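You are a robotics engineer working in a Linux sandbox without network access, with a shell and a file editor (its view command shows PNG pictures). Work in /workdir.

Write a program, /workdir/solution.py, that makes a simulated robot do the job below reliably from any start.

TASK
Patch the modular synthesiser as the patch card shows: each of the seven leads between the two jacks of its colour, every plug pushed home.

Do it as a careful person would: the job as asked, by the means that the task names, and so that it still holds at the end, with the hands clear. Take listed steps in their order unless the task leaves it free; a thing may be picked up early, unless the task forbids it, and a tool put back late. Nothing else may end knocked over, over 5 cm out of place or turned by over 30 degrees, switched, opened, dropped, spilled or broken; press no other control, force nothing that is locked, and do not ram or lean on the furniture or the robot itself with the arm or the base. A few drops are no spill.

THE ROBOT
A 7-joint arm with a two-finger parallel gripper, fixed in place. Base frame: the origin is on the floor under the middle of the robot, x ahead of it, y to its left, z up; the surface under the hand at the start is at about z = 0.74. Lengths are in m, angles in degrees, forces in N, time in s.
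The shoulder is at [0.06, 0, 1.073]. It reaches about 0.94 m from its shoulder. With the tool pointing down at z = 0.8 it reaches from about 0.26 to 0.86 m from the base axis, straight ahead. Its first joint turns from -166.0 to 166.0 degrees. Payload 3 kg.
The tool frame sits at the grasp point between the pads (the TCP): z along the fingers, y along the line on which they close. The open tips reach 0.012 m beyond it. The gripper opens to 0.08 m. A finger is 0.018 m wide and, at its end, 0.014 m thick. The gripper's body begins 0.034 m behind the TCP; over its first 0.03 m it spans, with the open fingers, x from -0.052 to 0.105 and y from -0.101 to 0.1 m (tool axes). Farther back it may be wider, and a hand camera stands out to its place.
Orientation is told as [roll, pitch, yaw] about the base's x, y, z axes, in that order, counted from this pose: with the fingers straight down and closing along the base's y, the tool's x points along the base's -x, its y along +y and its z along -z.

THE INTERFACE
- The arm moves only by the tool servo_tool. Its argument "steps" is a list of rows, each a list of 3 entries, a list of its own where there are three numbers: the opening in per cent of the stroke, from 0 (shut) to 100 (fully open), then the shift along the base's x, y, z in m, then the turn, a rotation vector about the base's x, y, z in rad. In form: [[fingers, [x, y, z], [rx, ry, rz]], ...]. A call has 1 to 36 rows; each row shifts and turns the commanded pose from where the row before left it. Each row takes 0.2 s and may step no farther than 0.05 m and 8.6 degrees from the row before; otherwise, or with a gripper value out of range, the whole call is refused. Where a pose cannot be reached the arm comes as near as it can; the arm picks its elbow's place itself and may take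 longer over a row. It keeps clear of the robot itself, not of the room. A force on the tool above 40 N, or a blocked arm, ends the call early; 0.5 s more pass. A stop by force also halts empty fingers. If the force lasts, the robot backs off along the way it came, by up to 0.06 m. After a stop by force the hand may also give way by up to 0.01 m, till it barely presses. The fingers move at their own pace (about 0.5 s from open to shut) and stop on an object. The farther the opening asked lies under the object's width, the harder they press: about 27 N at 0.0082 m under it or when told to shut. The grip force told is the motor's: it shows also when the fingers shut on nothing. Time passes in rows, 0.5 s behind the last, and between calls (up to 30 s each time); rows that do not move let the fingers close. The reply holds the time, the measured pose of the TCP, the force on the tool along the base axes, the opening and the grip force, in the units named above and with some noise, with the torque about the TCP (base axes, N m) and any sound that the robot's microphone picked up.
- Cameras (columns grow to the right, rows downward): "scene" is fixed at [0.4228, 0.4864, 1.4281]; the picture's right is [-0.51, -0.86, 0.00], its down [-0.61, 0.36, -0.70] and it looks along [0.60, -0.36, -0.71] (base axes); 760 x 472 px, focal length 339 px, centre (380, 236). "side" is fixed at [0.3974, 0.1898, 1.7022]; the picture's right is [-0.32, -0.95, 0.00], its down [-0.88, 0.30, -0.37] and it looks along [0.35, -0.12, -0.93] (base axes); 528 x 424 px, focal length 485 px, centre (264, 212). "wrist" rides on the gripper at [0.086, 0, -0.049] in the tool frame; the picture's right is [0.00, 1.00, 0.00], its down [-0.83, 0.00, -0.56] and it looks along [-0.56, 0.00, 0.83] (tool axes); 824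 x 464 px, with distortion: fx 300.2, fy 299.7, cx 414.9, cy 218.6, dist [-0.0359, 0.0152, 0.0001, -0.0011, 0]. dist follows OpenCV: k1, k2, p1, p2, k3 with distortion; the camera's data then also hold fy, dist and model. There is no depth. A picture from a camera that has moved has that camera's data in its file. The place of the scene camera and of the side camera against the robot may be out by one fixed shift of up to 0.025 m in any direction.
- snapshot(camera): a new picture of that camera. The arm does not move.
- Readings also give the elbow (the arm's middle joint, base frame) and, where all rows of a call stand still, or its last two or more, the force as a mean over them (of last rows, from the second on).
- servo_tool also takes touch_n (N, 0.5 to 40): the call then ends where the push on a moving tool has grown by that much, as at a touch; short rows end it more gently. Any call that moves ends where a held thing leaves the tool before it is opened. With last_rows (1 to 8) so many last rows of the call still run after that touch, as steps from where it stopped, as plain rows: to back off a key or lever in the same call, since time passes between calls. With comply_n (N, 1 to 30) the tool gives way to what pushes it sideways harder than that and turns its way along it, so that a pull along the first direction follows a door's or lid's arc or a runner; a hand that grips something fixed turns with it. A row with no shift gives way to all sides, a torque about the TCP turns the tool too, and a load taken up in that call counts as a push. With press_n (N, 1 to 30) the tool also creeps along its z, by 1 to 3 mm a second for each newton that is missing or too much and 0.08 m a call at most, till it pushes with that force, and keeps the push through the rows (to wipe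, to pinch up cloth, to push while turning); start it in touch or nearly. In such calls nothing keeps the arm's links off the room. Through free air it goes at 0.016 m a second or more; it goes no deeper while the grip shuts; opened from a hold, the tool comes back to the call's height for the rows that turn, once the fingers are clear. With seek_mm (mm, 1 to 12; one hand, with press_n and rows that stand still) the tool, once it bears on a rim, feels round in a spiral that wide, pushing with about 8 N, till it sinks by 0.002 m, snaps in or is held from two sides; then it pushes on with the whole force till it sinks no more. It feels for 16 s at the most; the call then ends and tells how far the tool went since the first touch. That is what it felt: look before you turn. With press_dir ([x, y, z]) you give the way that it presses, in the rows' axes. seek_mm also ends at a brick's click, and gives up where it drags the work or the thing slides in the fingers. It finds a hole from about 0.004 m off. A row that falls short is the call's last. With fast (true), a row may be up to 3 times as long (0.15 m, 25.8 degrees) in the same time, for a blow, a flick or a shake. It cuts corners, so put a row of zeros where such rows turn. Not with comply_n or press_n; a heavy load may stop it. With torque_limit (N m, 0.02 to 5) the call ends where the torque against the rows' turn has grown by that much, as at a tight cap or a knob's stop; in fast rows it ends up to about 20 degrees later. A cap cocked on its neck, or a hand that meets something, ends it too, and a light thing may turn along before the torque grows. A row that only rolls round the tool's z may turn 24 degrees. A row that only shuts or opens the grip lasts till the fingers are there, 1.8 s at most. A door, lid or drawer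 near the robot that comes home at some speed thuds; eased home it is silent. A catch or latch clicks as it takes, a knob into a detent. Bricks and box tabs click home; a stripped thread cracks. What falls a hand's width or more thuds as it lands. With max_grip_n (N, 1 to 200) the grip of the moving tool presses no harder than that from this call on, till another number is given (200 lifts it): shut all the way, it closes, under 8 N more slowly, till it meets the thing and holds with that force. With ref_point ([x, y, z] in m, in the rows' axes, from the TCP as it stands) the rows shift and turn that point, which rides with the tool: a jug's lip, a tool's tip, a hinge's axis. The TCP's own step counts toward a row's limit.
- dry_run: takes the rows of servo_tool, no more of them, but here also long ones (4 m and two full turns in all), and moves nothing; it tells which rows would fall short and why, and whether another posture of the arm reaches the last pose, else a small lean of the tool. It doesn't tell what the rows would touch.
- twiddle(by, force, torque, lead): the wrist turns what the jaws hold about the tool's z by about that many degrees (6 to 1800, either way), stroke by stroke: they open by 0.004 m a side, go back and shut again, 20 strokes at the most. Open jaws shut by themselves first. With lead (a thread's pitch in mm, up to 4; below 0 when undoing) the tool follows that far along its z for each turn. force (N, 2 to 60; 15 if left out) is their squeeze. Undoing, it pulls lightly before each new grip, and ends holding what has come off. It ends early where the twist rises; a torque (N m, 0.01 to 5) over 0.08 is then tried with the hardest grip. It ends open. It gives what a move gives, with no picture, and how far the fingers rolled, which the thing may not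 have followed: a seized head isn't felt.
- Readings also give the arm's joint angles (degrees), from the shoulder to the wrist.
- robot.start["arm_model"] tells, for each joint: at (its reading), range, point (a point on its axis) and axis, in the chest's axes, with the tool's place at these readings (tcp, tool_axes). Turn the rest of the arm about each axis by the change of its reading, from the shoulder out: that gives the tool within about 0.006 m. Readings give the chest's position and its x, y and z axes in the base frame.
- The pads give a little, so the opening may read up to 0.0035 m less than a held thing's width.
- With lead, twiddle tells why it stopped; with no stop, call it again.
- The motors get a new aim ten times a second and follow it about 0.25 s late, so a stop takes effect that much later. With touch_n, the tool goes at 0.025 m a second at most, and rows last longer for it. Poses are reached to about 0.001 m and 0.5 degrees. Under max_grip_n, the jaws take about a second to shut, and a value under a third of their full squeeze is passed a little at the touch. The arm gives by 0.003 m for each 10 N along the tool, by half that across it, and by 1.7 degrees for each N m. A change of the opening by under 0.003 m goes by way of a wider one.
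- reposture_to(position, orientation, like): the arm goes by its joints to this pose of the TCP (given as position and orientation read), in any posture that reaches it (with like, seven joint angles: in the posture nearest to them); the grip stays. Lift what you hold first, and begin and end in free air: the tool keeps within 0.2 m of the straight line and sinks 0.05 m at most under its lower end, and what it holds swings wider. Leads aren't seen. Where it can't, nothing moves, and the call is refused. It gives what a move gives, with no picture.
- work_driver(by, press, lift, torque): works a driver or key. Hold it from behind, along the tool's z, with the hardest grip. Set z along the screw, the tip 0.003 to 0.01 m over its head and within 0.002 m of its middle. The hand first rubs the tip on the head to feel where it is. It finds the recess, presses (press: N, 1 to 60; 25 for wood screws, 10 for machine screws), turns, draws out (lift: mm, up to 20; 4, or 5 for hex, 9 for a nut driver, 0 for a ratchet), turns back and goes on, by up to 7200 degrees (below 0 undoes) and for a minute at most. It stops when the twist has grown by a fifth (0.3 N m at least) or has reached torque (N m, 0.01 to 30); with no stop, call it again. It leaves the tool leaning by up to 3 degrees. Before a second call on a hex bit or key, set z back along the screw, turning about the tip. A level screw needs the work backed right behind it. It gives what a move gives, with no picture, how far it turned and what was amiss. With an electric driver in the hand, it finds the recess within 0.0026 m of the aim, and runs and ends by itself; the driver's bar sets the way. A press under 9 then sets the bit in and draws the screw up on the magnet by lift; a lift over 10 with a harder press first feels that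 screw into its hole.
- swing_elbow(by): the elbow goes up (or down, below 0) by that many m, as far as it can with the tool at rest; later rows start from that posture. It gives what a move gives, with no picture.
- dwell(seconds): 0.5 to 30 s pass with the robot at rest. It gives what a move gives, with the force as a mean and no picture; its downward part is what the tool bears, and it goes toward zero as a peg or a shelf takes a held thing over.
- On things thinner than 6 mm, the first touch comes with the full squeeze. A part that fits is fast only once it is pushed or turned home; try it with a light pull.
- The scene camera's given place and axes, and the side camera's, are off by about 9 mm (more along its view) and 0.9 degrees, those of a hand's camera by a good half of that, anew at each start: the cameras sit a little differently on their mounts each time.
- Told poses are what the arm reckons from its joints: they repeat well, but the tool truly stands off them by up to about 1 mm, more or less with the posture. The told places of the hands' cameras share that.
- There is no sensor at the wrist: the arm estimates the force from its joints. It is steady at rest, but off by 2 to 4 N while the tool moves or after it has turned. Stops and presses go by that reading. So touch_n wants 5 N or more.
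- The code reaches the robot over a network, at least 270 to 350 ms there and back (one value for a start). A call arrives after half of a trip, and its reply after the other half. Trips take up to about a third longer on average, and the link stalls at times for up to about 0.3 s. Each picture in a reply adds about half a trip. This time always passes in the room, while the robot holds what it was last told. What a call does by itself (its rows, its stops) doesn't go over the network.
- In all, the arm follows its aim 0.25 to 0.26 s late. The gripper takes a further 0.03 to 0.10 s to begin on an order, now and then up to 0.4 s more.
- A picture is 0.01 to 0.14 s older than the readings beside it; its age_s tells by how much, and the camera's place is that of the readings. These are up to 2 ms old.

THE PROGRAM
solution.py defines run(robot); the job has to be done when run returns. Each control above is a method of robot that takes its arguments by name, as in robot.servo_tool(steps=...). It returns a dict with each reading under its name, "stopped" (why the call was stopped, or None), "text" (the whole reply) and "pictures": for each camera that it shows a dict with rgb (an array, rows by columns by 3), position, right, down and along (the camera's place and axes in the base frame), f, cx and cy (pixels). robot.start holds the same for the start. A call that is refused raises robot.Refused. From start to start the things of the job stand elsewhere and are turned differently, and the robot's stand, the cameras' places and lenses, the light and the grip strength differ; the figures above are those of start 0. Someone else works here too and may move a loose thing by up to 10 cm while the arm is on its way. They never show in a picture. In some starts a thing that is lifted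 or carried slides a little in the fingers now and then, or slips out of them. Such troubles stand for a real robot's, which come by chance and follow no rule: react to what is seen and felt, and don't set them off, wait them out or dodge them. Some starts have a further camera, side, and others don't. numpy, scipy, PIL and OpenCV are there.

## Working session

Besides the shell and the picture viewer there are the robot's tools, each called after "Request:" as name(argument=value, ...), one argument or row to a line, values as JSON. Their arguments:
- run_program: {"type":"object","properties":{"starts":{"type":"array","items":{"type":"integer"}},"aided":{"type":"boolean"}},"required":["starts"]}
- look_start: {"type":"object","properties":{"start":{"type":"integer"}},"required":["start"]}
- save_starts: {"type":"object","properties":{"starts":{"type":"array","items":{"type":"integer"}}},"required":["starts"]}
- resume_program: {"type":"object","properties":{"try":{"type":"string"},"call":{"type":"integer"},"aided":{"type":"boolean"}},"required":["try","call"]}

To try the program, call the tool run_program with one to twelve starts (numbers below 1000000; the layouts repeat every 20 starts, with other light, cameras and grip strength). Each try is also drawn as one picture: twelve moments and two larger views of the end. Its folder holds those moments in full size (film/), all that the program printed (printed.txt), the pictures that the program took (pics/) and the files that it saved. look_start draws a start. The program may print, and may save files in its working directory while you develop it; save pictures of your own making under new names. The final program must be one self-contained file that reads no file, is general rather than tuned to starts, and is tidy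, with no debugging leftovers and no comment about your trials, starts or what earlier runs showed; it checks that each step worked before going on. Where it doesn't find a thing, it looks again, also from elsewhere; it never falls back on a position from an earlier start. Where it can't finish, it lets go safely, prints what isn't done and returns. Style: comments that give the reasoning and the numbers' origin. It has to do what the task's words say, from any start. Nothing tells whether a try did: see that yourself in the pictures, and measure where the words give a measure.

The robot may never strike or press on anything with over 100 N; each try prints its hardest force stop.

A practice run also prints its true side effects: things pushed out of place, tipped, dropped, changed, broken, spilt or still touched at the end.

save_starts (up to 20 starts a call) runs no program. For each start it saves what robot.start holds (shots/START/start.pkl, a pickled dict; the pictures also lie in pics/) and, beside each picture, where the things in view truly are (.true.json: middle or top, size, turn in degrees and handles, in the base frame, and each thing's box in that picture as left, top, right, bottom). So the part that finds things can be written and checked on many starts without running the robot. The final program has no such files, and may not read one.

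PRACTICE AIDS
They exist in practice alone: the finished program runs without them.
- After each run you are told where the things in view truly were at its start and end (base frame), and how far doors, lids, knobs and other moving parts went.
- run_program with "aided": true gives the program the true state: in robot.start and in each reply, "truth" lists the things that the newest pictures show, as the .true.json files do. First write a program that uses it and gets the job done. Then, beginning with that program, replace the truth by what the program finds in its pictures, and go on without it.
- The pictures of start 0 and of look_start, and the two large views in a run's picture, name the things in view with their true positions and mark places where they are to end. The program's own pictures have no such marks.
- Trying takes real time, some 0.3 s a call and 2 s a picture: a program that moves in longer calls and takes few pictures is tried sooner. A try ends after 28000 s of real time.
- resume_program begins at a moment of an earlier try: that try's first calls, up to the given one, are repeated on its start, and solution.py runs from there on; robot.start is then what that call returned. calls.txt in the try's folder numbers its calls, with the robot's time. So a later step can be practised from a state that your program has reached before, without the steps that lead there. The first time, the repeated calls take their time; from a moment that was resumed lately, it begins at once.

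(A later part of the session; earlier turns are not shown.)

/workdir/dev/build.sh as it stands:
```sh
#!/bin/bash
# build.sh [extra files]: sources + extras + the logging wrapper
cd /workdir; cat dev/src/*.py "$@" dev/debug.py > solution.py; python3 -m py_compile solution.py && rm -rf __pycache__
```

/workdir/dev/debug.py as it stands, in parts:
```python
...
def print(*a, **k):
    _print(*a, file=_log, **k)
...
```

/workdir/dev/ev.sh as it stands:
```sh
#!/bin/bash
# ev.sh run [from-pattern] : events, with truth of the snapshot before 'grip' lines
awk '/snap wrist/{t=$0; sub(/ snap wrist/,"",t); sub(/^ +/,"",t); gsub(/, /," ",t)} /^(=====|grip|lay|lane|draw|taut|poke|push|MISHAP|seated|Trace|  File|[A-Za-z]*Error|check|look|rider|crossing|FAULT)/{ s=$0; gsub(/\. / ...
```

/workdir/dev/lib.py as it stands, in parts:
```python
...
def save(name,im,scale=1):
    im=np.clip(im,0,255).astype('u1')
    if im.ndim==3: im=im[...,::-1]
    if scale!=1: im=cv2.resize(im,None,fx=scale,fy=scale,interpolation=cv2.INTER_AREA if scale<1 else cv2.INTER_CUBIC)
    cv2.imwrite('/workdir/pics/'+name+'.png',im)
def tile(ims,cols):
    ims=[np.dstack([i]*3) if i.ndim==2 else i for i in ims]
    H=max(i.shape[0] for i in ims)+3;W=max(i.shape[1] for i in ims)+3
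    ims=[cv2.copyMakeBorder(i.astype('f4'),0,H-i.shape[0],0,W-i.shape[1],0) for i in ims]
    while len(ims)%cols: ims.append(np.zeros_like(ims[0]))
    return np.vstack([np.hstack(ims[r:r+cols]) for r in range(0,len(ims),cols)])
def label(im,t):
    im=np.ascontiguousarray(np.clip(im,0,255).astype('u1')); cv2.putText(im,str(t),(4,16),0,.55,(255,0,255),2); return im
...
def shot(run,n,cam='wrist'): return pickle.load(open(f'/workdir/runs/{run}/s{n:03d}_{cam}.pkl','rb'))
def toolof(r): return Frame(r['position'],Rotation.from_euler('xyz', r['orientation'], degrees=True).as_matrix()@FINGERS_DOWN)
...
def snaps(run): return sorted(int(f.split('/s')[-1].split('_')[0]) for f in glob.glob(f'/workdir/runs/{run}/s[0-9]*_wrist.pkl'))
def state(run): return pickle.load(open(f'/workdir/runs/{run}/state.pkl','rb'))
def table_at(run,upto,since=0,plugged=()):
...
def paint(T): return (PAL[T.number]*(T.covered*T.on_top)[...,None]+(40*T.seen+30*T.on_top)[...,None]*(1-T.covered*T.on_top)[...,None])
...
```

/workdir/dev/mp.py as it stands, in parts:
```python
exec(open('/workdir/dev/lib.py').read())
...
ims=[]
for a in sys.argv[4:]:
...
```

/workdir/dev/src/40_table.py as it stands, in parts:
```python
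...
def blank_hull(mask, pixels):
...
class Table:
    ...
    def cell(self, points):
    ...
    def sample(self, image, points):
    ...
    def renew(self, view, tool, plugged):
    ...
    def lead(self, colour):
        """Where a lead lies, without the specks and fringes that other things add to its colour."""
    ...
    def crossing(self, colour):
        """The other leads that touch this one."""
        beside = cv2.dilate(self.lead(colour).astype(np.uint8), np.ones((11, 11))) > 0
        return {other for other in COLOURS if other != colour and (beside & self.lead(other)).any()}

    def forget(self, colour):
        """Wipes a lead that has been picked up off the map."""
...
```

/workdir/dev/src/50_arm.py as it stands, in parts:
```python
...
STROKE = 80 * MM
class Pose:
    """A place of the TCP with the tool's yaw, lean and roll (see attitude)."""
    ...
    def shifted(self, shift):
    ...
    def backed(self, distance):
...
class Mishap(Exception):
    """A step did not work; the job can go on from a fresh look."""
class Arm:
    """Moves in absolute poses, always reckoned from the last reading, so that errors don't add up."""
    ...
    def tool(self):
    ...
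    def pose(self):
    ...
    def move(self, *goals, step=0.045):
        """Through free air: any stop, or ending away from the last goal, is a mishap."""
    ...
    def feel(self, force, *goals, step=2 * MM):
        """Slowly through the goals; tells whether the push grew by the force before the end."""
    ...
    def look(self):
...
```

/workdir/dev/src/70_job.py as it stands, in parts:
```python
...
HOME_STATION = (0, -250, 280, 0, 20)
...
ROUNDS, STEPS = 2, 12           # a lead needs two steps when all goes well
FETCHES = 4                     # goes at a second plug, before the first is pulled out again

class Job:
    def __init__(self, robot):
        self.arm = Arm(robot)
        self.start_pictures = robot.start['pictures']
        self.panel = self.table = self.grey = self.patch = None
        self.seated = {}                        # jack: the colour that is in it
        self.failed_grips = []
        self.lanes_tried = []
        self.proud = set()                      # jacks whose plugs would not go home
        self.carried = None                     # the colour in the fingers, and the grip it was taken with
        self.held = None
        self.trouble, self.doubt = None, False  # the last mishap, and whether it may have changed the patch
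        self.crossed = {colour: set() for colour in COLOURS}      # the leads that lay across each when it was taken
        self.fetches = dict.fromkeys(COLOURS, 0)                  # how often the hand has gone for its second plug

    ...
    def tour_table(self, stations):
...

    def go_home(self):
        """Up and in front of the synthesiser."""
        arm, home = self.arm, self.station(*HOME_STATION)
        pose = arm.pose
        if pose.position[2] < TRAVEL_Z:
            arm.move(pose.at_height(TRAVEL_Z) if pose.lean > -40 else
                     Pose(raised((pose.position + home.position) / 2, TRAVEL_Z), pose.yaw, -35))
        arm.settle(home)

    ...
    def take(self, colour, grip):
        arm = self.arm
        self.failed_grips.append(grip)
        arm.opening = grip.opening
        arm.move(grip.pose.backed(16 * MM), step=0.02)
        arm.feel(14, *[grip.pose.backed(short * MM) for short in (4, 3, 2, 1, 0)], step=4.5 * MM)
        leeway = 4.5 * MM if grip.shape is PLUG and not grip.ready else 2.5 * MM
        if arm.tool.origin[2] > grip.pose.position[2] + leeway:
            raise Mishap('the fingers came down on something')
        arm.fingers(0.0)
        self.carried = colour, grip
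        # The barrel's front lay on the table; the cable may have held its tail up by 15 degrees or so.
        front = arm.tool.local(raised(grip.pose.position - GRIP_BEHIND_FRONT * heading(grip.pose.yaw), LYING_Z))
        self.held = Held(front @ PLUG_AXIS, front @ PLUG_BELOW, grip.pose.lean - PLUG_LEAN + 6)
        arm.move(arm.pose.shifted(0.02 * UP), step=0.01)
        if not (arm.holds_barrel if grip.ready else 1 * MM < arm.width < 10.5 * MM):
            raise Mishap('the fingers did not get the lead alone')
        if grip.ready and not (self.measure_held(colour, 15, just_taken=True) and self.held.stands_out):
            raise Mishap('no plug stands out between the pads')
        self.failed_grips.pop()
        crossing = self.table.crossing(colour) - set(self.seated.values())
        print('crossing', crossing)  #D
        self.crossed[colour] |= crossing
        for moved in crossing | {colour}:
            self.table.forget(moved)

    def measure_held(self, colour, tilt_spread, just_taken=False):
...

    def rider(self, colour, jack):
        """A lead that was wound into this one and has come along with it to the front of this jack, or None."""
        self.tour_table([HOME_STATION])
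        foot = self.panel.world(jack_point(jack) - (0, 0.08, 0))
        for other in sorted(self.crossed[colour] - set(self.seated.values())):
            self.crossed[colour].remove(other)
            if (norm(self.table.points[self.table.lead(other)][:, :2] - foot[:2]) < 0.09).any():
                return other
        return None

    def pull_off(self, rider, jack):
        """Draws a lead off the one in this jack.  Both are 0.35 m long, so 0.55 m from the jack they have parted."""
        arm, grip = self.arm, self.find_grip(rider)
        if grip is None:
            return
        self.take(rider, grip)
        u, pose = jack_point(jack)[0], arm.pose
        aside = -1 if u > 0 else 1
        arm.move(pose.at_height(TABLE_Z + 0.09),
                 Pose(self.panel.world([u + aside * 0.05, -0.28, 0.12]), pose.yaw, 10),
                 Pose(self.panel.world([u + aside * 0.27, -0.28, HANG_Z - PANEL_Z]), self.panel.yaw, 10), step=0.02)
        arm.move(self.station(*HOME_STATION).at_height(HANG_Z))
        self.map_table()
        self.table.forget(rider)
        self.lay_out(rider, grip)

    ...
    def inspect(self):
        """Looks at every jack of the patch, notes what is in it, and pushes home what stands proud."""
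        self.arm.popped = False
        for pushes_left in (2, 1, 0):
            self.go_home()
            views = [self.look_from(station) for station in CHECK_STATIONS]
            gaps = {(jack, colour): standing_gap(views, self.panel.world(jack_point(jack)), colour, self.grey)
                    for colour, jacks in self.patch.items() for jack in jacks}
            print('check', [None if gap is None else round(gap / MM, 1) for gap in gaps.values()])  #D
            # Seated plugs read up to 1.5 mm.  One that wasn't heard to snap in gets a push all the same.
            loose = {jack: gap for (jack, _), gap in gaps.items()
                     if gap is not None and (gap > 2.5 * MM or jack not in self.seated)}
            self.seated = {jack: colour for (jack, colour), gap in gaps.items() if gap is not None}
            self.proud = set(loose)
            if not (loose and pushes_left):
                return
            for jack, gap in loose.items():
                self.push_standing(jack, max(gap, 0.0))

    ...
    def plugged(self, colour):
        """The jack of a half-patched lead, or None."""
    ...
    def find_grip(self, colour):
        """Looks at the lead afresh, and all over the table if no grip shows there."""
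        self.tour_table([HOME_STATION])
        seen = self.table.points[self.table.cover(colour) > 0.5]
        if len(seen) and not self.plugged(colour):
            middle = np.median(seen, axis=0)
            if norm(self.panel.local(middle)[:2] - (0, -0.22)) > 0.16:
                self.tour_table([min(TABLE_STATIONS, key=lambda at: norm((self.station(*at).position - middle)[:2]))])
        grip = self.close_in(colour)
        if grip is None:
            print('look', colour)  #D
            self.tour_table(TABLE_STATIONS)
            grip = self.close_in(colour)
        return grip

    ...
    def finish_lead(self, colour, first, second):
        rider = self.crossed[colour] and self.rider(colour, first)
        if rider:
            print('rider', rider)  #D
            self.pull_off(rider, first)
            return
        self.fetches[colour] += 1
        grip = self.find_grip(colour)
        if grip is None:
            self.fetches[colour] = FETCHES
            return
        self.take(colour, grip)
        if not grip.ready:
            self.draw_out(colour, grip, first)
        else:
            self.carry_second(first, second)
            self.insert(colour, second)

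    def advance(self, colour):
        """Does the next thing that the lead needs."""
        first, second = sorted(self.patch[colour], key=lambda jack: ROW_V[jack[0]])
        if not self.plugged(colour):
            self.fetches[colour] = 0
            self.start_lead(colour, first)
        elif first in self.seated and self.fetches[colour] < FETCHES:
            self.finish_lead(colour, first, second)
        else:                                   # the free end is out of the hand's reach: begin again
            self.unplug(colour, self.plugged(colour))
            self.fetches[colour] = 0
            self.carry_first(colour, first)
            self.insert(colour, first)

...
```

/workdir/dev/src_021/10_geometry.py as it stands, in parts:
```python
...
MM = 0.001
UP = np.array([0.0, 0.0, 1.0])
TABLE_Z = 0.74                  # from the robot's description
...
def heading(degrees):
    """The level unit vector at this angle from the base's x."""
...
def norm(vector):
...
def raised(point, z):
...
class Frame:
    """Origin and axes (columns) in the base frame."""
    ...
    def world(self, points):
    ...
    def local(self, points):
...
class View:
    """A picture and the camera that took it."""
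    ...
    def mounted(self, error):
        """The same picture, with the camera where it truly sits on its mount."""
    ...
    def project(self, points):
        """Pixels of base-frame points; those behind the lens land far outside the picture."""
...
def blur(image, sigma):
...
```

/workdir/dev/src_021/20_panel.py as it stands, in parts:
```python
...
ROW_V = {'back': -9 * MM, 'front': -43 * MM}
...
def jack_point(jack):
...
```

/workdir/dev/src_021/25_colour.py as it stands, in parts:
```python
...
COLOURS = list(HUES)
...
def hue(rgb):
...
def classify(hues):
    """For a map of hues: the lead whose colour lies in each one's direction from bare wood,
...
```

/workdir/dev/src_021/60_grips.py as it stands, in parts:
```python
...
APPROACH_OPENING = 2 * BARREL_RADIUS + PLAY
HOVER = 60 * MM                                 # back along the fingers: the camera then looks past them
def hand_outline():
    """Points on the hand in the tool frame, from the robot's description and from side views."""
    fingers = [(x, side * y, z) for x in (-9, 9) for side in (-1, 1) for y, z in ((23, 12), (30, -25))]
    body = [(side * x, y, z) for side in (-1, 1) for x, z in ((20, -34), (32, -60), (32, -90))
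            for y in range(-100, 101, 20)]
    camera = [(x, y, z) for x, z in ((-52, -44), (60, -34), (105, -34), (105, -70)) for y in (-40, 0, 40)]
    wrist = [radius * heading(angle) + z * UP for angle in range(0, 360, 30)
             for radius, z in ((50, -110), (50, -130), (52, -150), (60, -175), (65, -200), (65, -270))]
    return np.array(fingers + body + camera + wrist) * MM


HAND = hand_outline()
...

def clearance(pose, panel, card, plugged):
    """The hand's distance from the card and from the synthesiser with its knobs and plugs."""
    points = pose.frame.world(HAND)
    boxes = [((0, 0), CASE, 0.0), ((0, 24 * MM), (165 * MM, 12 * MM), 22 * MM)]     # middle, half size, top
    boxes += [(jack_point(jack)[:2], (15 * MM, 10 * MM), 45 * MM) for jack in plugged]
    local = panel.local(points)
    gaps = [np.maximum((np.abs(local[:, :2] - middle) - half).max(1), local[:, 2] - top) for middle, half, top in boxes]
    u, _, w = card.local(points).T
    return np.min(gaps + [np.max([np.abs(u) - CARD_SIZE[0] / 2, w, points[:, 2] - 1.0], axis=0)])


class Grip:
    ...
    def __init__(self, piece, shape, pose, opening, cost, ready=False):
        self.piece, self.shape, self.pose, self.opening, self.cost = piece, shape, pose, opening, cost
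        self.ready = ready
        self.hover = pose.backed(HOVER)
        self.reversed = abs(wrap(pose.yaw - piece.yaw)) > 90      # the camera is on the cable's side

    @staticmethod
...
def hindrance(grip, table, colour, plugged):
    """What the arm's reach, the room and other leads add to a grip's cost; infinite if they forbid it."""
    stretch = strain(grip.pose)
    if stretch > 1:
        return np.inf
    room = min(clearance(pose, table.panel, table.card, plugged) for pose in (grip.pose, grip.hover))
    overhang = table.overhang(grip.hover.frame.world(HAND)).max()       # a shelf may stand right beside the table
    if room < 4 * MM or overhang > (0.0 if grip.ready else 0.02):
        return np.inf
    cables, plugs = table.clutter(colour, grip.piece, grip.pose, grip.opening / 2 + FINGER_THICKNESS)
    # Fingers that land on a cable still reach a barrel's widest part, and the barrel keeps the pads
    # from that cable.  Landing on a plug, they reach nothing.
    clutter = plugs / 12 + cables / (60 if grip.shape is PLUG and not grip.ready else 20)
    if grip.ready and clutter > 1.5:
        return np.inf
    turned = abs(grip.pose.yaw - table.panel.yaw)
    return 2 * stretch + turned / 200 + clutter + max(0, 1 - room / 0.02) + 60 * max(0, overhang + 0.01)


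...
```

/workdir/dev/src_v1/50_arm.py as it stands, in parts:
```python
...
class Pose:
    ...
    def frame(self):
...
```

```bash
cd /workdir; python3 - <<'E'
exec(open('/workdir/dev/lib.py').read())
ns=snaps('023_start11'); print(ns)
import os; os.system('python3 dev/mp.py 5 0.5 0,464,160,664 023_start11:'+','.join(map(str,ns)))
E
```

```text
[1, 3, 5, 7, 9, 11, 13, 15, 17, 19, 21, 23, 25, 27, 29]
```

View /workdir/pics/a.png

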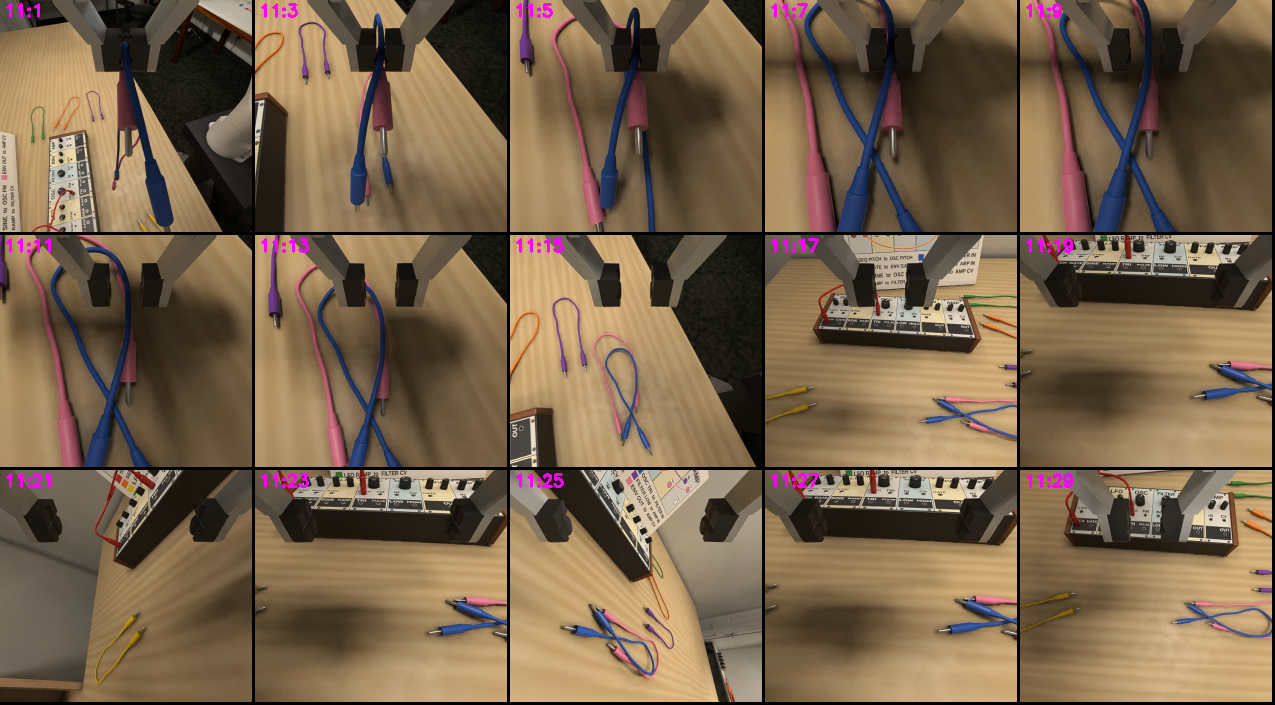

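```bash
cd /workdir; grep servo runs/023_start11/log.txt | tail -6 | sed -E 's/ w=[0-9]+//' | cut -c1-190; cat > dev/t23.py <<'E'
exec(open('/workdir/dev/lib.py').read())
def thick(view,tool,grey):
    window=view.project(tool.world([(0.009,-0.03,-0.03),(0.009,0.03,-0.03),(0,0.02,0.02),(0,-0.02,0.02)]))
    number,cov=classify(blur(hue(view.rgb),1.0)-grey)
    m=np.ones(cov.shape,'u1'); blank_hull(m,window)
    return max(cv2.distanceTransform(((cov>0.6)&(number==k)).astype('u1'),cv2.DIST_L2,3)[m==0].max() for k in range(7))
for d in sorted(glob.glob('/workdir/runs/02[0-2]_start*')):
    run=d.split('/')[-1]; st=state(run); out=[]
    L=open(d+'/log.txt').read(); P=Frame(*st['panel'])
    for n in snaps(run):
        s=shot(run,n); v=View(s['pic'])
        if norm(P.local(v.camera.origin)-(0,-.25,.28))<0.015: out.append((round(float(thick(v,toolof(s['r']),st['grey'])),1),n))
    print(run,len(out),sorted(out)[::-1][:5])
E
python3 dev/t23.py; cat > dev/exp_hook.py <<'E'
def run(robot):
    arm = Arm(robot); arm.opening = 0.018
    arm.look(); p = arm.pose
    arm.opening = 0.08
    for roll in (0, 60, -60, 0):
        arm.move(Pose(raised(p.position, 0.86) - 0.03 * heading(p.yaw), p.yaw, 0, roll)); arm.look()
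    arm.opening = 0.018
    arm.move(p); arm.look()
E
dev/build.sh dev/exp_hook.py
```

```text
   #18 servo[3] t=231.4 p=[0.4499, -0.0205, 0.8597] o=[0.0, 0.3, 0.0] f=[-3.1, -1.3, 0.8] g=0.0799 q=[-5, 0, 2, 158, 0, 23, -3] e=[0.14, -0.0, 1.39]  
   #20 servo[9] t=234.7 p=[0.4502, -0.0193, 0.8599] o=[59.9, -0.2, -0.1] f=[-2.5, 1.3, 0.8] g=0.0799 q=[-18, 16, -5, 142, 58, 72, -69] e=[0.21, -0.06, 1.36]  
   #22 servo[8] t=237.5 p=[0.4505, -0.0199, 0.8598] o=[-0.1, -0.2, 0.0] f=[-2.0, -0.5, -0.1] g=0.0799 q=[-4, -1, 1, 158, 0, 22, -3] e=[0.14, -0.0, 1.39]  
   #24 servo[8] t=240.4 p=[0.4497, -0.0203, 0.8598] o=[-59.9, 0.0, 0.0] f=[-0.3, -3.0, -0.9] g=0.0799 q=[9, 14, 9, 144, -63, 70, 69] e=[0.21, 0.04, 1.36]  
   #26 servo[8] t=243.3 p=[0.4495, -0.0202, 0.8596] o=[0.1, 0.2, 0.0] f=[-1.8, -1.5, -1.6] g=0.0799 q=[-4, -1, 2, 158, 0, 23, -3] e=[0.14, -0.0, 1.39]  
   #28 servo[3] t=245.2 p=[0.4689, -0.0193, 0.9911] o=[-0.3, 19.5, -0.2] f=[-2.0, -0.3, -0.2] g=0.0182 q=[-4, -6, 2, 136, -1, 70, -2] e=[0.11, -0.0, 1.4]  
020_start0 29 [(7.6, 846), (7.6, 751), (7.6, 719), (7.5, 769), (6.1, 689)]
020_start1 22 [(11.9, 479), (6.7, 397), (6.7, 370), (6.7, 293), (6.1, 114)]
020_start19 23 [(5.5, 600), (5.5, 557), (5.5, 529), (5.2, 575), (5.2, 506)]
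020_start2 21 [(6.4, 653), (6.4, 619), (6.4, 583), (6.4, 553), (6.4, 351)]
020_start3 27 [(6.6, 680), (6.4, 655), (6.0, 709), (6.0, 424), (6.0, 396)]
020_start4 20 [(6.7, 710), (6.7, 692), (6.7, 667), (6.7, 586), (6.7, 563)]
020_start5 28 [(6.0, 654), (6.0, 629), (6.0, 552), (6.0, 525), (6.0, 505)]Traceback (most recent call last):
  File "/workdir/dev/t23.py", line 8, in <module>
    run=d.split('/')[-1]; st=state(run); out=[]
                             ~~~~~^^^^^
  File "<string>", line 30, in state
FileNotFoundError: [Errno 2] No such file or directory: '/workdir/runs/020_start6/state.pkl'
```

Request:
resume_program(
  try="022_start11",
  call=122,
)

```text
start 11: the program ran to its end; ended at 243 s after 11 calls; force stops 0; side effects: none; picture: runs/024_start11/film.png
truly, at the start (base frame, m): red modular lead middle [0.805, 0.28, 0.744]; red patch plug middle [0.825, 0.179, 0.745], turned -156.0 degrees; red patch plug middle [0.869, 0.187, 0.745], turned -154.0 degrees; blue modular lead middle [0.796, 0.332, 0.744]; blue patch plug middle [0.741, 0.237, 0.745], turned -70.0 degrees; blue patch plug middle [0.777, 0.228, 0.745], turned -69.0 degrees; pink modular lead middle [0.696, 0.332, 0.743]; pink patch plug middle [0.65, 0.233, 0.745], turned -4.0 degrees; pink patch plug middle [0.69, 0.223, 0.745], turned 146.0 degrees; yellow modular lead middle [0.435, 0.249, 0.743]; yellow patch plug middle [0.446, 0.141, 0.745], turned 28.0 degrees; yellow patch plug middle [0.486, 0.154, 0.745], turned 82.0 degrees; green modular lead middle [0.776, -0.369, 0.743]; green patch plug middle [0.754, -0.262, 0.745], turned 167.0 degrees; green patch plug middle [0.796, -0.262, 0.745], turned 25.0 degrees; orange modular lead middle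 [0.624, -0.381, 0.743]
truly, at the end (base frame, m): red modular lead middle [0.691, 0.075, 0.841]; red patch plug middle [0.653, 0.009, 0.801], turned 144.0 degrees; red patch plug middle [0.628, 0.123, 0.801], turned -172.0 degrees; blue modular lead middle [0.344, -0.044, 0.743]; blue patch plug middle [0.473, -0.013, 0.746], turned -60.0 degrees; blue patch plug middle [0.405, -0.033, 0.745], turned -46.0 degrees; pink modular lead middle [0.46, 0.019, 0.749]; pink patch plug middle [0.461, -0.096, 0.745], turned 159.0 degrees; pink patch plug middle [0.456, -0.023, 0.745], turned -101.0 degrees; yellow modular lead middle [0.434, 0.251, 0.743]; yellow patch plug middle [0.448, 0.143, 0.745], turned 34.0 degrees; yellow patch plug middle [0.483, 0.156, 0.745], turned 110.0 degrees; green modular lead middle [0.776, -0.369, 0.743]; green patch plug middle [0.754, -0.262, 0.745], turned 167.0 degrees; green patch plug middle [0.796, -0.262, 0.745], turned 25.0 degrees; orange modular lead middle [0.624, -0.381, 0.743]
END wall 16 calls 11
```

Request:
resume_program(
  try="021_start11",
  call=87,
)

```text
start 11: the program ran to its end; ended at 163 s after 11 calls; force stops 0; side effects: none; picture: runs/025_start11/film.png
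truly, at the start (base frame, m): red modular lead middle [0.805, 0.28, 0.744]; red patch plug middle [0.825, 0.179, 0.745], turned -156.0 degrees; red patch plug middle [0.869, 0.187, 0.745], turned -154.0 degrees; blue modular lead middle [0.796, 0.332, 0.744]; blue patch plug middle [0.741, 0.237, 0.745], turned -70.0 degrees; blue patch plug middle [0.777, 0.228, 0.745], turned -69.0 degrees; pink modular lead middle [0.696, 0.332, 0.743]; pink patch plug middle [0.65, 0.233, 0.745], turned -4.0 degrees; pink patch plug middle [0.69, 0.223, 0.745], turned 146.0 degrees; yellow modular lead middle [0.435, 0.249, 0.743]; yellow patch plug middle [0.446, 0.141, 0.745], turned 28.0 degrees; yellow patch plug middle [0.486, 0.154, 0.745], turned 82.0 degrees; green modular lead middle [0.776, -0.369, 0.743]; green patch plug middle [0.754, -0.262, 0.745], turned 167.0 degrees; green patch plug middle [0.796, -0.262, 0.745], turned 25.0 degrees; orange modular lead middle [0.624, -0.381, 0.743]
truly, at the end (base frame, m): red modular lead middle [0.628, 0.145, 0.776]; red patch plug middle [0.503, 0.078, 0.745], turned 128.0 degrees; red patch plug middle [0.628, 0.123, 0.801], turned -177.0 degrees; blue modular lead middle [0.399, -0.04, 0.752]; blue patch plug middle [0.533, 0.001, 0.745], turned 105.0 degrees; blue patch plug middle [0.421, -0.053, 0.745], turned 129.0 degrees; pink modular lead middle [0.695, 0.332, 0.743]; pink patch plug middle [0.65, 0.233, 0.745], turned -6.0 degrees; pink patch plug middle [0.686, 0.225, 0.745], turned 118.0 degrees; yellow modular lead middle [0.435, 0.249, 0.743]; yellow patch plug middle [0.446, 0.141, 0.745], turned 28.0 degrees; yellow patch plug middle [0.486, 0.154, 0.745], turned 82.0 degrees; green modular lead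 middle [0.776, -0.369, 0.743]; green patch plug middle [0.754, -0.262, 0.745], turned 167.0 degrees; green patch plug middle [0.796, -0.262, 0.745], turned 25.0 degrees; orange modular lead middle [0.624, -0.381, 0.743]
END wall 19 calls 11
```

```bash
cd /workdir; sed -i 's/^for d in sorted(glob.glob(.\/workdir\/runs\/02\[0-2\]_start\*.)):/for d in [f[:-10] for f in sorted(glob.glob("\/workdir\/runs\/02[0-2]_start*\/state.pkl"))][7:]:/' dev/t23.py; python3 dev/t23.py; python3 dev/mp.py 5 0.5 0,464,160,664 024_start11:1,5,7,9,11 025_start11:1,5,7,9,11 020_start1:479 020_start0:846 022_start14:320
```

```text
020_start8 21 [(5.7, 706), (5.7, 666), (5.7, 636), (5.5, 612), (5.5, 560)]
020_start9 8 [(7.4, 224), (5.2, 305), (2.9, 201), (2.9, 96), (2.7, 124)]
021_start11 4 [(10.0, 88), (9.2, 121), (1.0, 27), (0.0, 61)]
021_start13 3 [(0.0, 93), (0.0, 61), (0.0, 27)]
021_start15 3 [(4.8, 88), (0.0, 55), (0.0, 27)]
021_start18 4 [(4.8, 116), (1.9, 28), (0.0, 82), (0.0, 55)]
021_start3 4 [(4.8, 129), (0.0, 96), (0.0, 61), (0.0, 27)]
021_start6 3 [(0.0, 100), (0.0, 62), (0.0, 27)]
022_start11 15 [(11.0, 123), (4.6, 174), (4.2, 176), (3.7, 148), (2.9, 279)]
022_start14 14 [(9.2, 320), (8.2, 336), (5.7, 379), (5.7, 240), (5.7, 179)]
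022_start2 10 [(4.1, 180), (3.8, 238), (3.8, 209), (2.3, 148), (2.3, 120)]
022_start3 14 [(3.7, 218), (3.7, 180), (3.7, 178), (3.7, 151), (3.7, 106)]
022_start4 18 [(6.7, 482), (6.7, 429), (6.7, 401), (6.7, 388), (6.7, 369)]
022_start6 10 [(5.2, 105), (4.6, 126), (2.9, 187), (2.9, 185), (2.9, 166)]
```

View /workdir/pics/a.png

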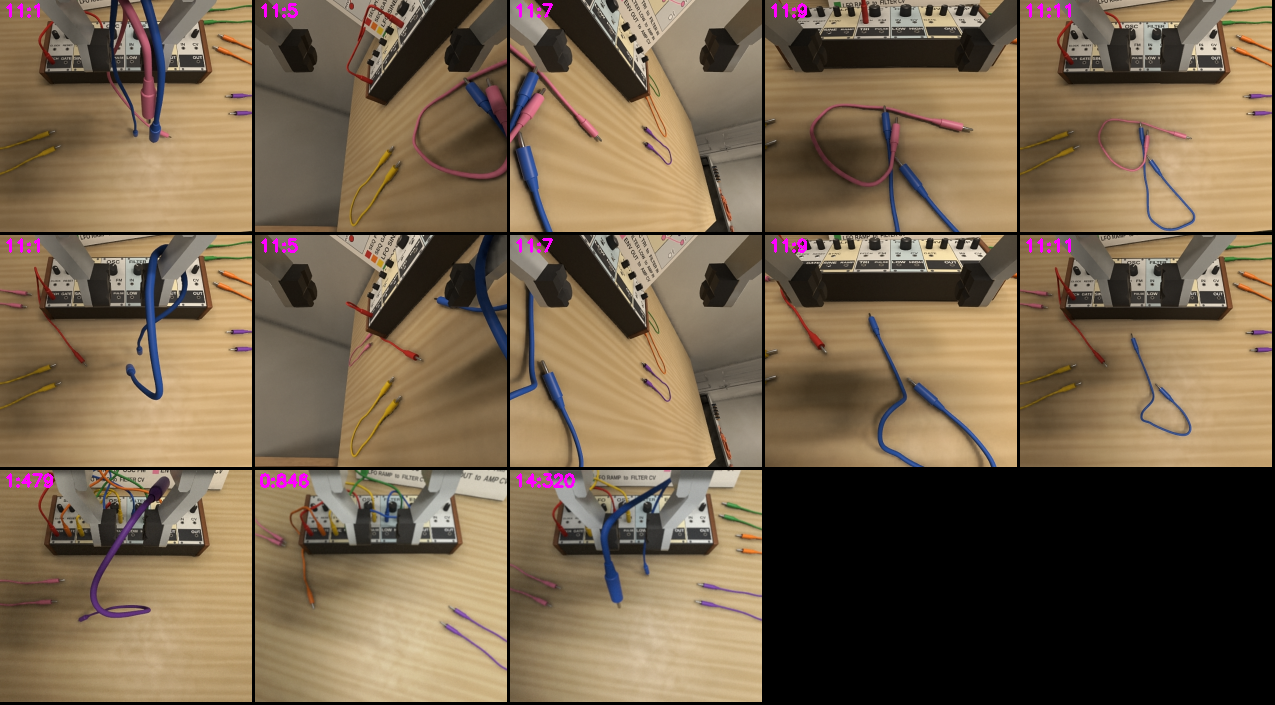

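```bash
cd /workdir; python3 - <<'E'
s=open('dev/t23.py').read()
s=s.replace("return max(cv2.distanceTransform(((cov>0.6)&(number==k)).astype('u1'),cv2.DIST_L2,3)[m==0].max() for k in range(7))","return max((cv2.distanceTransform(((cov>0.7)&(number==k)).astype('u1'),cv2.DIST_L2,3)[m==0]>5).sum() for k in range(7))").replace("[7:]","").replace("[:5]","[:3]")
open('dev/t23.py','w').write(s)
E
python3 dev/t23.py; grep -E -B16 "#479 " runs/020_start1/log.txt | grep -v dry_run | cut -c1-110; dev/ev.sh 020_start1 purple | head -8 | cut -c1-100
```

```text
020_start0 29 [(42.0, 846), (35.0, 769), (35.0, 719)]
020_start1 22 [(850.0, 479), (19.0, 293), (9.0, 370)]
020_start19 23 [(3.0, 600), (3.0, 529), (2.0, 575)]
020_start2 21 [(13.0, 653), (12.0, 432), (11.0, 601)]
020_start3 27 [(29.0, 680), (25.0, 655), (7.0, 396)]
020_start4 20 [(34.0, 692), (27.0, 563), (25.0, 710)]
020_start5 28 [(15.0, 425), (14.0, 629), (14.0, 316)]
020_start8 21 [(8.0, 473), (4.0, 636), (3.0, 612)]
020_start9 8 [(18.0, 224), (1.0, 305), (0.0, 201)]
021_start11 4 [(1102.0, 88), (895.0, 121), (0.0, 61)]
021_start13 3 [(0.0, 93), (0.0, 61), (0.0, 27)]
021_start15 3 [(0.0, 88), (0.0, 55), (0.0, 27)]
021_start18 4 [(0.0, 116), (0.0, 82), (0.0, 55)]
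021_start3 4 [(0.0, 129), (0.0, 96), (0.0, 61)]
021_start6 3 [(0.0, 100), (0.0, 62), (0.0, 27)]
022_start11 15 [(1610.0, 123), (0.0, 279), (0.0, 256)]
022_start14 14 [(649.0, 320), (555.0, 336), (4.0, 379)]
022_start2 10 [(0.0, 238), (0.0, 209), (0.0, 180)]
022_start3 14 [(0.0, 242), (0.0, 240), (0.0, 218)]
022_start4 18 [(33.0, 277), (24.0, 429), (24.0, 369)]
022_start6 10 [(0.0, 187), (0.0, 185), (0.0, 166)]
   #465 servo[3] t=832.7 w=1171 p=[0.5658, -0.3405, 0.7685] o=[-0.2, -0.2, 79.0] f=[-0.4, -2.9, -4.5] g=0.0125
   #466 servo[7] t=835.0 w=1173 p=[0.5664, -0.3405, 0.7518] o=[-0.1, -0.2, 79.0] f=[-0.8, 0.5, -0.2] g=0.0125 
   #467 servo[3] t=836.8 w=1175 p=[0.5665, -0.3404, 0.7518] o=[0.2, 0.2, 79.0] f=[-0.91, 0.19, -0.37] g=0.0021
   #468 servo[3] t=838.3 w=1176 p=[0.5664, -0.3402, 0.7719] o=[0.2, 0.2, 79.0] f=[-0.5, 0.6, -0.8] g=0.0021 q=
lay [-120. -267.  -47.] -75 0.4
   #469 servo[11] t=842.7 w=1181 p=[0.532, -0.3199, 1.2391] o=[0.0, 9.6, 79.2] f=[-0.6, -0.8, -0.7] g=0.0021 q
   #470 servo[21] t=847.8 w=1186 p=[0.5167, -0.2049, 1.2389] o=[0.2, 0.4, -76.8] f=[2.5, 7.5, 5.5] g=0.0021 q=
   #471 servo[19] t=853.2 w=1192 p=[0.4582, 0.058, 0.7958] o=[-0.2, -0.2, -77.4] f=[1.4, 7.6, 5.3] g=0.0021 q=
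   #472 servo[2] t=854.5 w=1193 p=[0.4576, 0.0589, 0.771] o=[-0.1, -0.2, -77.4] f=[3.2, 6.4, 5.3] g=0.0021 q=[
   #473 servo[4] t=856.2 w=1195 p=[0.4578, 0.0581, 0.7558] o=[0.2, 0.1, -77.3] f=[-1.3, -0.6, 2.4] g=0.0021 q=
   #474 servo[3] t=858.7 w=1198 p=[0.4578, 0.0581, 0.756] o=[0.2, 0.1, -77.4] f=[-0.38, -0.65, -1.11] g=0.0181
   #475 servo[2] t=859.9 w=1199 p=[0.4576, 0.0572, 0.8053] o=[0.3, 0.1, -77.4] f=[-0.5, -0.4, -0.9] g=0.0181 q
===== purple 10
   #476 servo[4] t=861.6 w=1202 p=[0.457, 0.0577, 0.9798] o=[0.1, 0.2, -77.0] f=[-0.2, -0.2, -0.9] g=0.0181 q=
   #477 servo[11] t=865.4 w=1206 p=[0.5351, -0.0655, 0.995] o=[-0.1, 20.2, -2.6] f=[-2.3, -4.0, -3.1] g=0.0181
   #478 servo[1] t=866.5 w=1207 p=[0.5349, -0.0655, 0.9949] o=[0.3, 19.9, -1.9] f=[-3.4, -3.5, -2.6] g=0.0181 
   #479 snap wrist 
===== purple 10
grip purple cable [ 269 -143 -46] [81 0 0] 6.5 | #461 
lay [-120 -267 -47] -75 0.4
===== purple 10
grip purple ready [ -91 -220 -46] [-66 45 0] 0.4 | #479 
grip purple ready [ -86 -228 -46] [-84 45 0] 0.4 | #482 
lane [ -13 -261 -46] -7
poke 0 0 5.2 4 2 | #496 
```

```bash
cd /workdir; python3 - <<'E'
def sub(path, old, new, count=1):
    s=open(path).read(); assert s.count(old)>=1, (path, old[:60]); open(path,'w').write(s.replace(old,new,count))
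J='dev/src/70_job.py'; G='dev/src/60_grips.py'; T='dev/src/40_table.py'
sub(G,'''    fingers = [(x, side * y, z) for x in (-9, 9) for side in (-1, 1) for y, z in ((23, 12), (30, -25))]
''','''    fingers = [(x, y, z) for x in (-9, 9) for y in range(-30, 31, 6) for z in (12, -6, -25)]     # and their sweep
''')
sub(G,'''        self.hover = pose.backed(HOVER)
''','''        self.hover = pose.backed(HOVER)
        self.above = pose.shifted(32 * MM * UP)                   # from here straight down, clear of the case's edge
''')
sub(G,'''    room = min(clearance(pose, table.panel, table.card, plugged) for pose in (grip.pose, grip.hover))
''','''    way = grip.pose, grip.pose.shifted(16 * MM * UP), grip.above, grip.hover
    room = clearance(way, table.panel, table.card, plugged)
''')
sub(G,'''def clearance(pose, panel, card, plugged):
    """The hand's distance from the card and from the synthesiser with its knobs and plugs."""
    points = pose.frame.world(HAND)
''','''def clearance(poses, panel, card, plugged):
    """The hand's least distance from the card and from the synthesiser with its knobs and plugs."""
    points = np.vstack([pose.frame.world(HAND) for pose in poses])
''')
sub(J,'''        arm.move(grip.pose.backed(16 * MM), step=0.02)
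        arm.feel(14, *[grip.pose.backed(short * MM) for short in (4, 3, 2, 1, 0)], step=4.5 * MM)
''','''        arm.move(grip.above, grip.pose.shifted(14 * MM * UP), step=0.02)
        arm.feel(14, *[grip.pose.shifted(short * MM * UP) for short in (4, 3, 2, 1, 0)], step=4.5 * MM)
''')
sub(J,'''        crossing = self.table.crossing(colour) - set(self.seated.values())
        print('crossing', crossing)  #D
        self.crossed[colour] |= crossing
        for moved in crossing | {colour}:
            self.table.forget(moved)
''','''        self.crossed = {other: self.table.lead(other) for other in self.table.crossing(colour)
                        if other not in self.seated.values()}
        print('crossing', set(self.crossed))  #D
        for moved in [colour, *self.crossed]:
            self.table.forget(moved)
''')
sub(J,'''        self.crossed = {colour: set() for colour in COLOURS}      # the leads that lay across each when it was taken
''','''        self.crossed = {}                       # the leads that touched the last one taken, and where they lay
''')
sub(T,'''        return {other for other in COLOURS if other != colour and (beside & self.lead(other)).any()}''','''        return [other for other in COLOURS if other != colour and (beside & self.lead(other)).any()]''')
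s=open(J).read()
a=s.index('    def rider(self'); b=s.index('        u, pose = jack_point(jack)[0]')
s=s[:a]+'''    def rider(self, jack):
        """A lead that was wound into the one in this jack and has come along with it, or None."""
        foot = self.panel.world(jack_point(jack) - (0, 0.08, 0))
        for other, before in self.crossed.items():
            now = self.table.lead(other)
            if ((norm(self.table.points[now][:, :2] - foot[:2]) < 0.09).any()
                    and (cv2.dilate(before.astype(np.uint8), np.ones((31, 31)))[now]).mean() < 0.5):
                return other
        return None

    def pull_off(self, rider, jack):
        """Draws a lead off the one in this jack.  Both are 0.35 m long, so 0.55 m from the jack they have parted."""
        arm, grip = self.arm, self.find_grip(rider)
        if grip is None:
            del self.crossed[rider]
            return
        self.take(rider, grip)
'''+s[b:]
s=s.replace('''        rider = self.crossed[colour] and self.rider(colour, first)
        if rider:
            print('rider', rider)  #D
            self.pull_off(rider, first)
            return
        self.fetches[colour] += 1
''','''        self.fetches[colour] += 1
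        rider = self.rider(first)
        if rider:
            print('rider', rider)  #D
            self.pull_off(rider, first)
            return
''')
s=s.replace('''        """Looks at the lead afresh, and all over the table if no grip shows there."""
        self.tour_table([HOME_STATION])
''','''        """Looks at the lead afresh, and all over the table if no grip shows there."""
''')
s=s.replace('''        first, second = sorted(self.patch[colour], key=lambda jack: ROW_V[jack[0]])
        if not self.plugged(colour):''','''        first, second = sorted(self.patch[colour], key=lambda jack: ROW_V[jack[0]])
        self.look_from_home()
        if not self.plugged(colour):''')
s=s.replace('''    def go_home(self):''','''    def look_from_home(self):
        """Maps the table in front of the synthesiser, once no lead hangs on the hand."""
        arm = self.arm
        for _ in range(3):
            self.go_home()
            view = arm.look()
            if not is_draped(view, arm.tool, self.grey):
                break
            print('MISHAP draped')  #D
            # It rests on the ledge above a pad, and slides off when that finger is uppermost.
            low = Pose(raised(arm.pose.position, TABLE_Z + 0.12), self.panel.yaw, 0)
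            arm.opening = STROKE
            arm.move(low, *[Pose(low.position, low.yaw, 0, roll) for roll in (60, -60)], low)
            arm.opening = APPROACH_OPENING
        else:
            raise Mishap('a lead hangs on the hand')
        self.table.renew(view, arm.tool, self.seated)

    def go_home(self):''')
s=s.replace("FETCHES = 4 ","FETCHES = 5 ")
s=s.replace("[None if gap is None else round(gap / MM, 1) for gap in gaps.values()])","*['-' if gap is None else round(gap / MM, 1) for gap in gaps.values()])")
open(J,'w').write(s)
open('dev/src/65_held.py','a').write('''

def is_draped(view, tool, grey):
    """Whether a lead hangs on the fingers: that near, its cable is 15 px thick, and things on the table 10 at most."""
    beyond = np.ones(view.rgb.shape[:2], np.uint8)
    blank_hull(beyond, view.project(tool.world(np.array([(9, -30, -30), (9, 30, -30), (0, -20, 20), (0, 20, 20)]) * MM)))
    number, covered = classify(blur(hue(view.rgb), 1.0) - grey)
    depths = (cv2.distanceTransform(((number == own) & (covered > 0.7)).astype(np.uint8), cv2.DIST_L2, 3)
              for own in range(len(COLOURS)))
    return any((depth[beyond == 0] > 5).sum() > 200 for depth in depths)
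''')
E
cat > dev/t24.py <<'E'
exec(open('/workdir/dev/lib.py').read())
# phantom grips on the map
ims=[]
for run,n,c,at,pl in [('022_start2',148,'yellow',(-177,-85),[('front',0),('back',4),('front',2)]),('022_start6',152,'orange',(-179,-86),[('front',3),('back',7),('front',1)]),('022_start4',198,'red',(-270,42),[('front',0)]),('022_start4',404,'blue',(-140,-135),[('front',0),('back',4),('front',2),('back',5),('front',4)])]:
    T=table_at(run,n,since=n-3,plugged=pl); x,y=np.rint(T.GRID.cell(np.array(at+(0,))*MM)).astype(int)
    st=state(run); v=View(shot(run,n)['pic']).mounted(st['mount'])
    ims+= [label(cv2.resize(im[y-75:y+75,x-75:x+75],None,fx=2,fy=2),n) for im in (paint(T),v.sample(T.points))]
save('a',tile(ims,4))
E
python3 dev/t24.py
```

```text
(no output)
```

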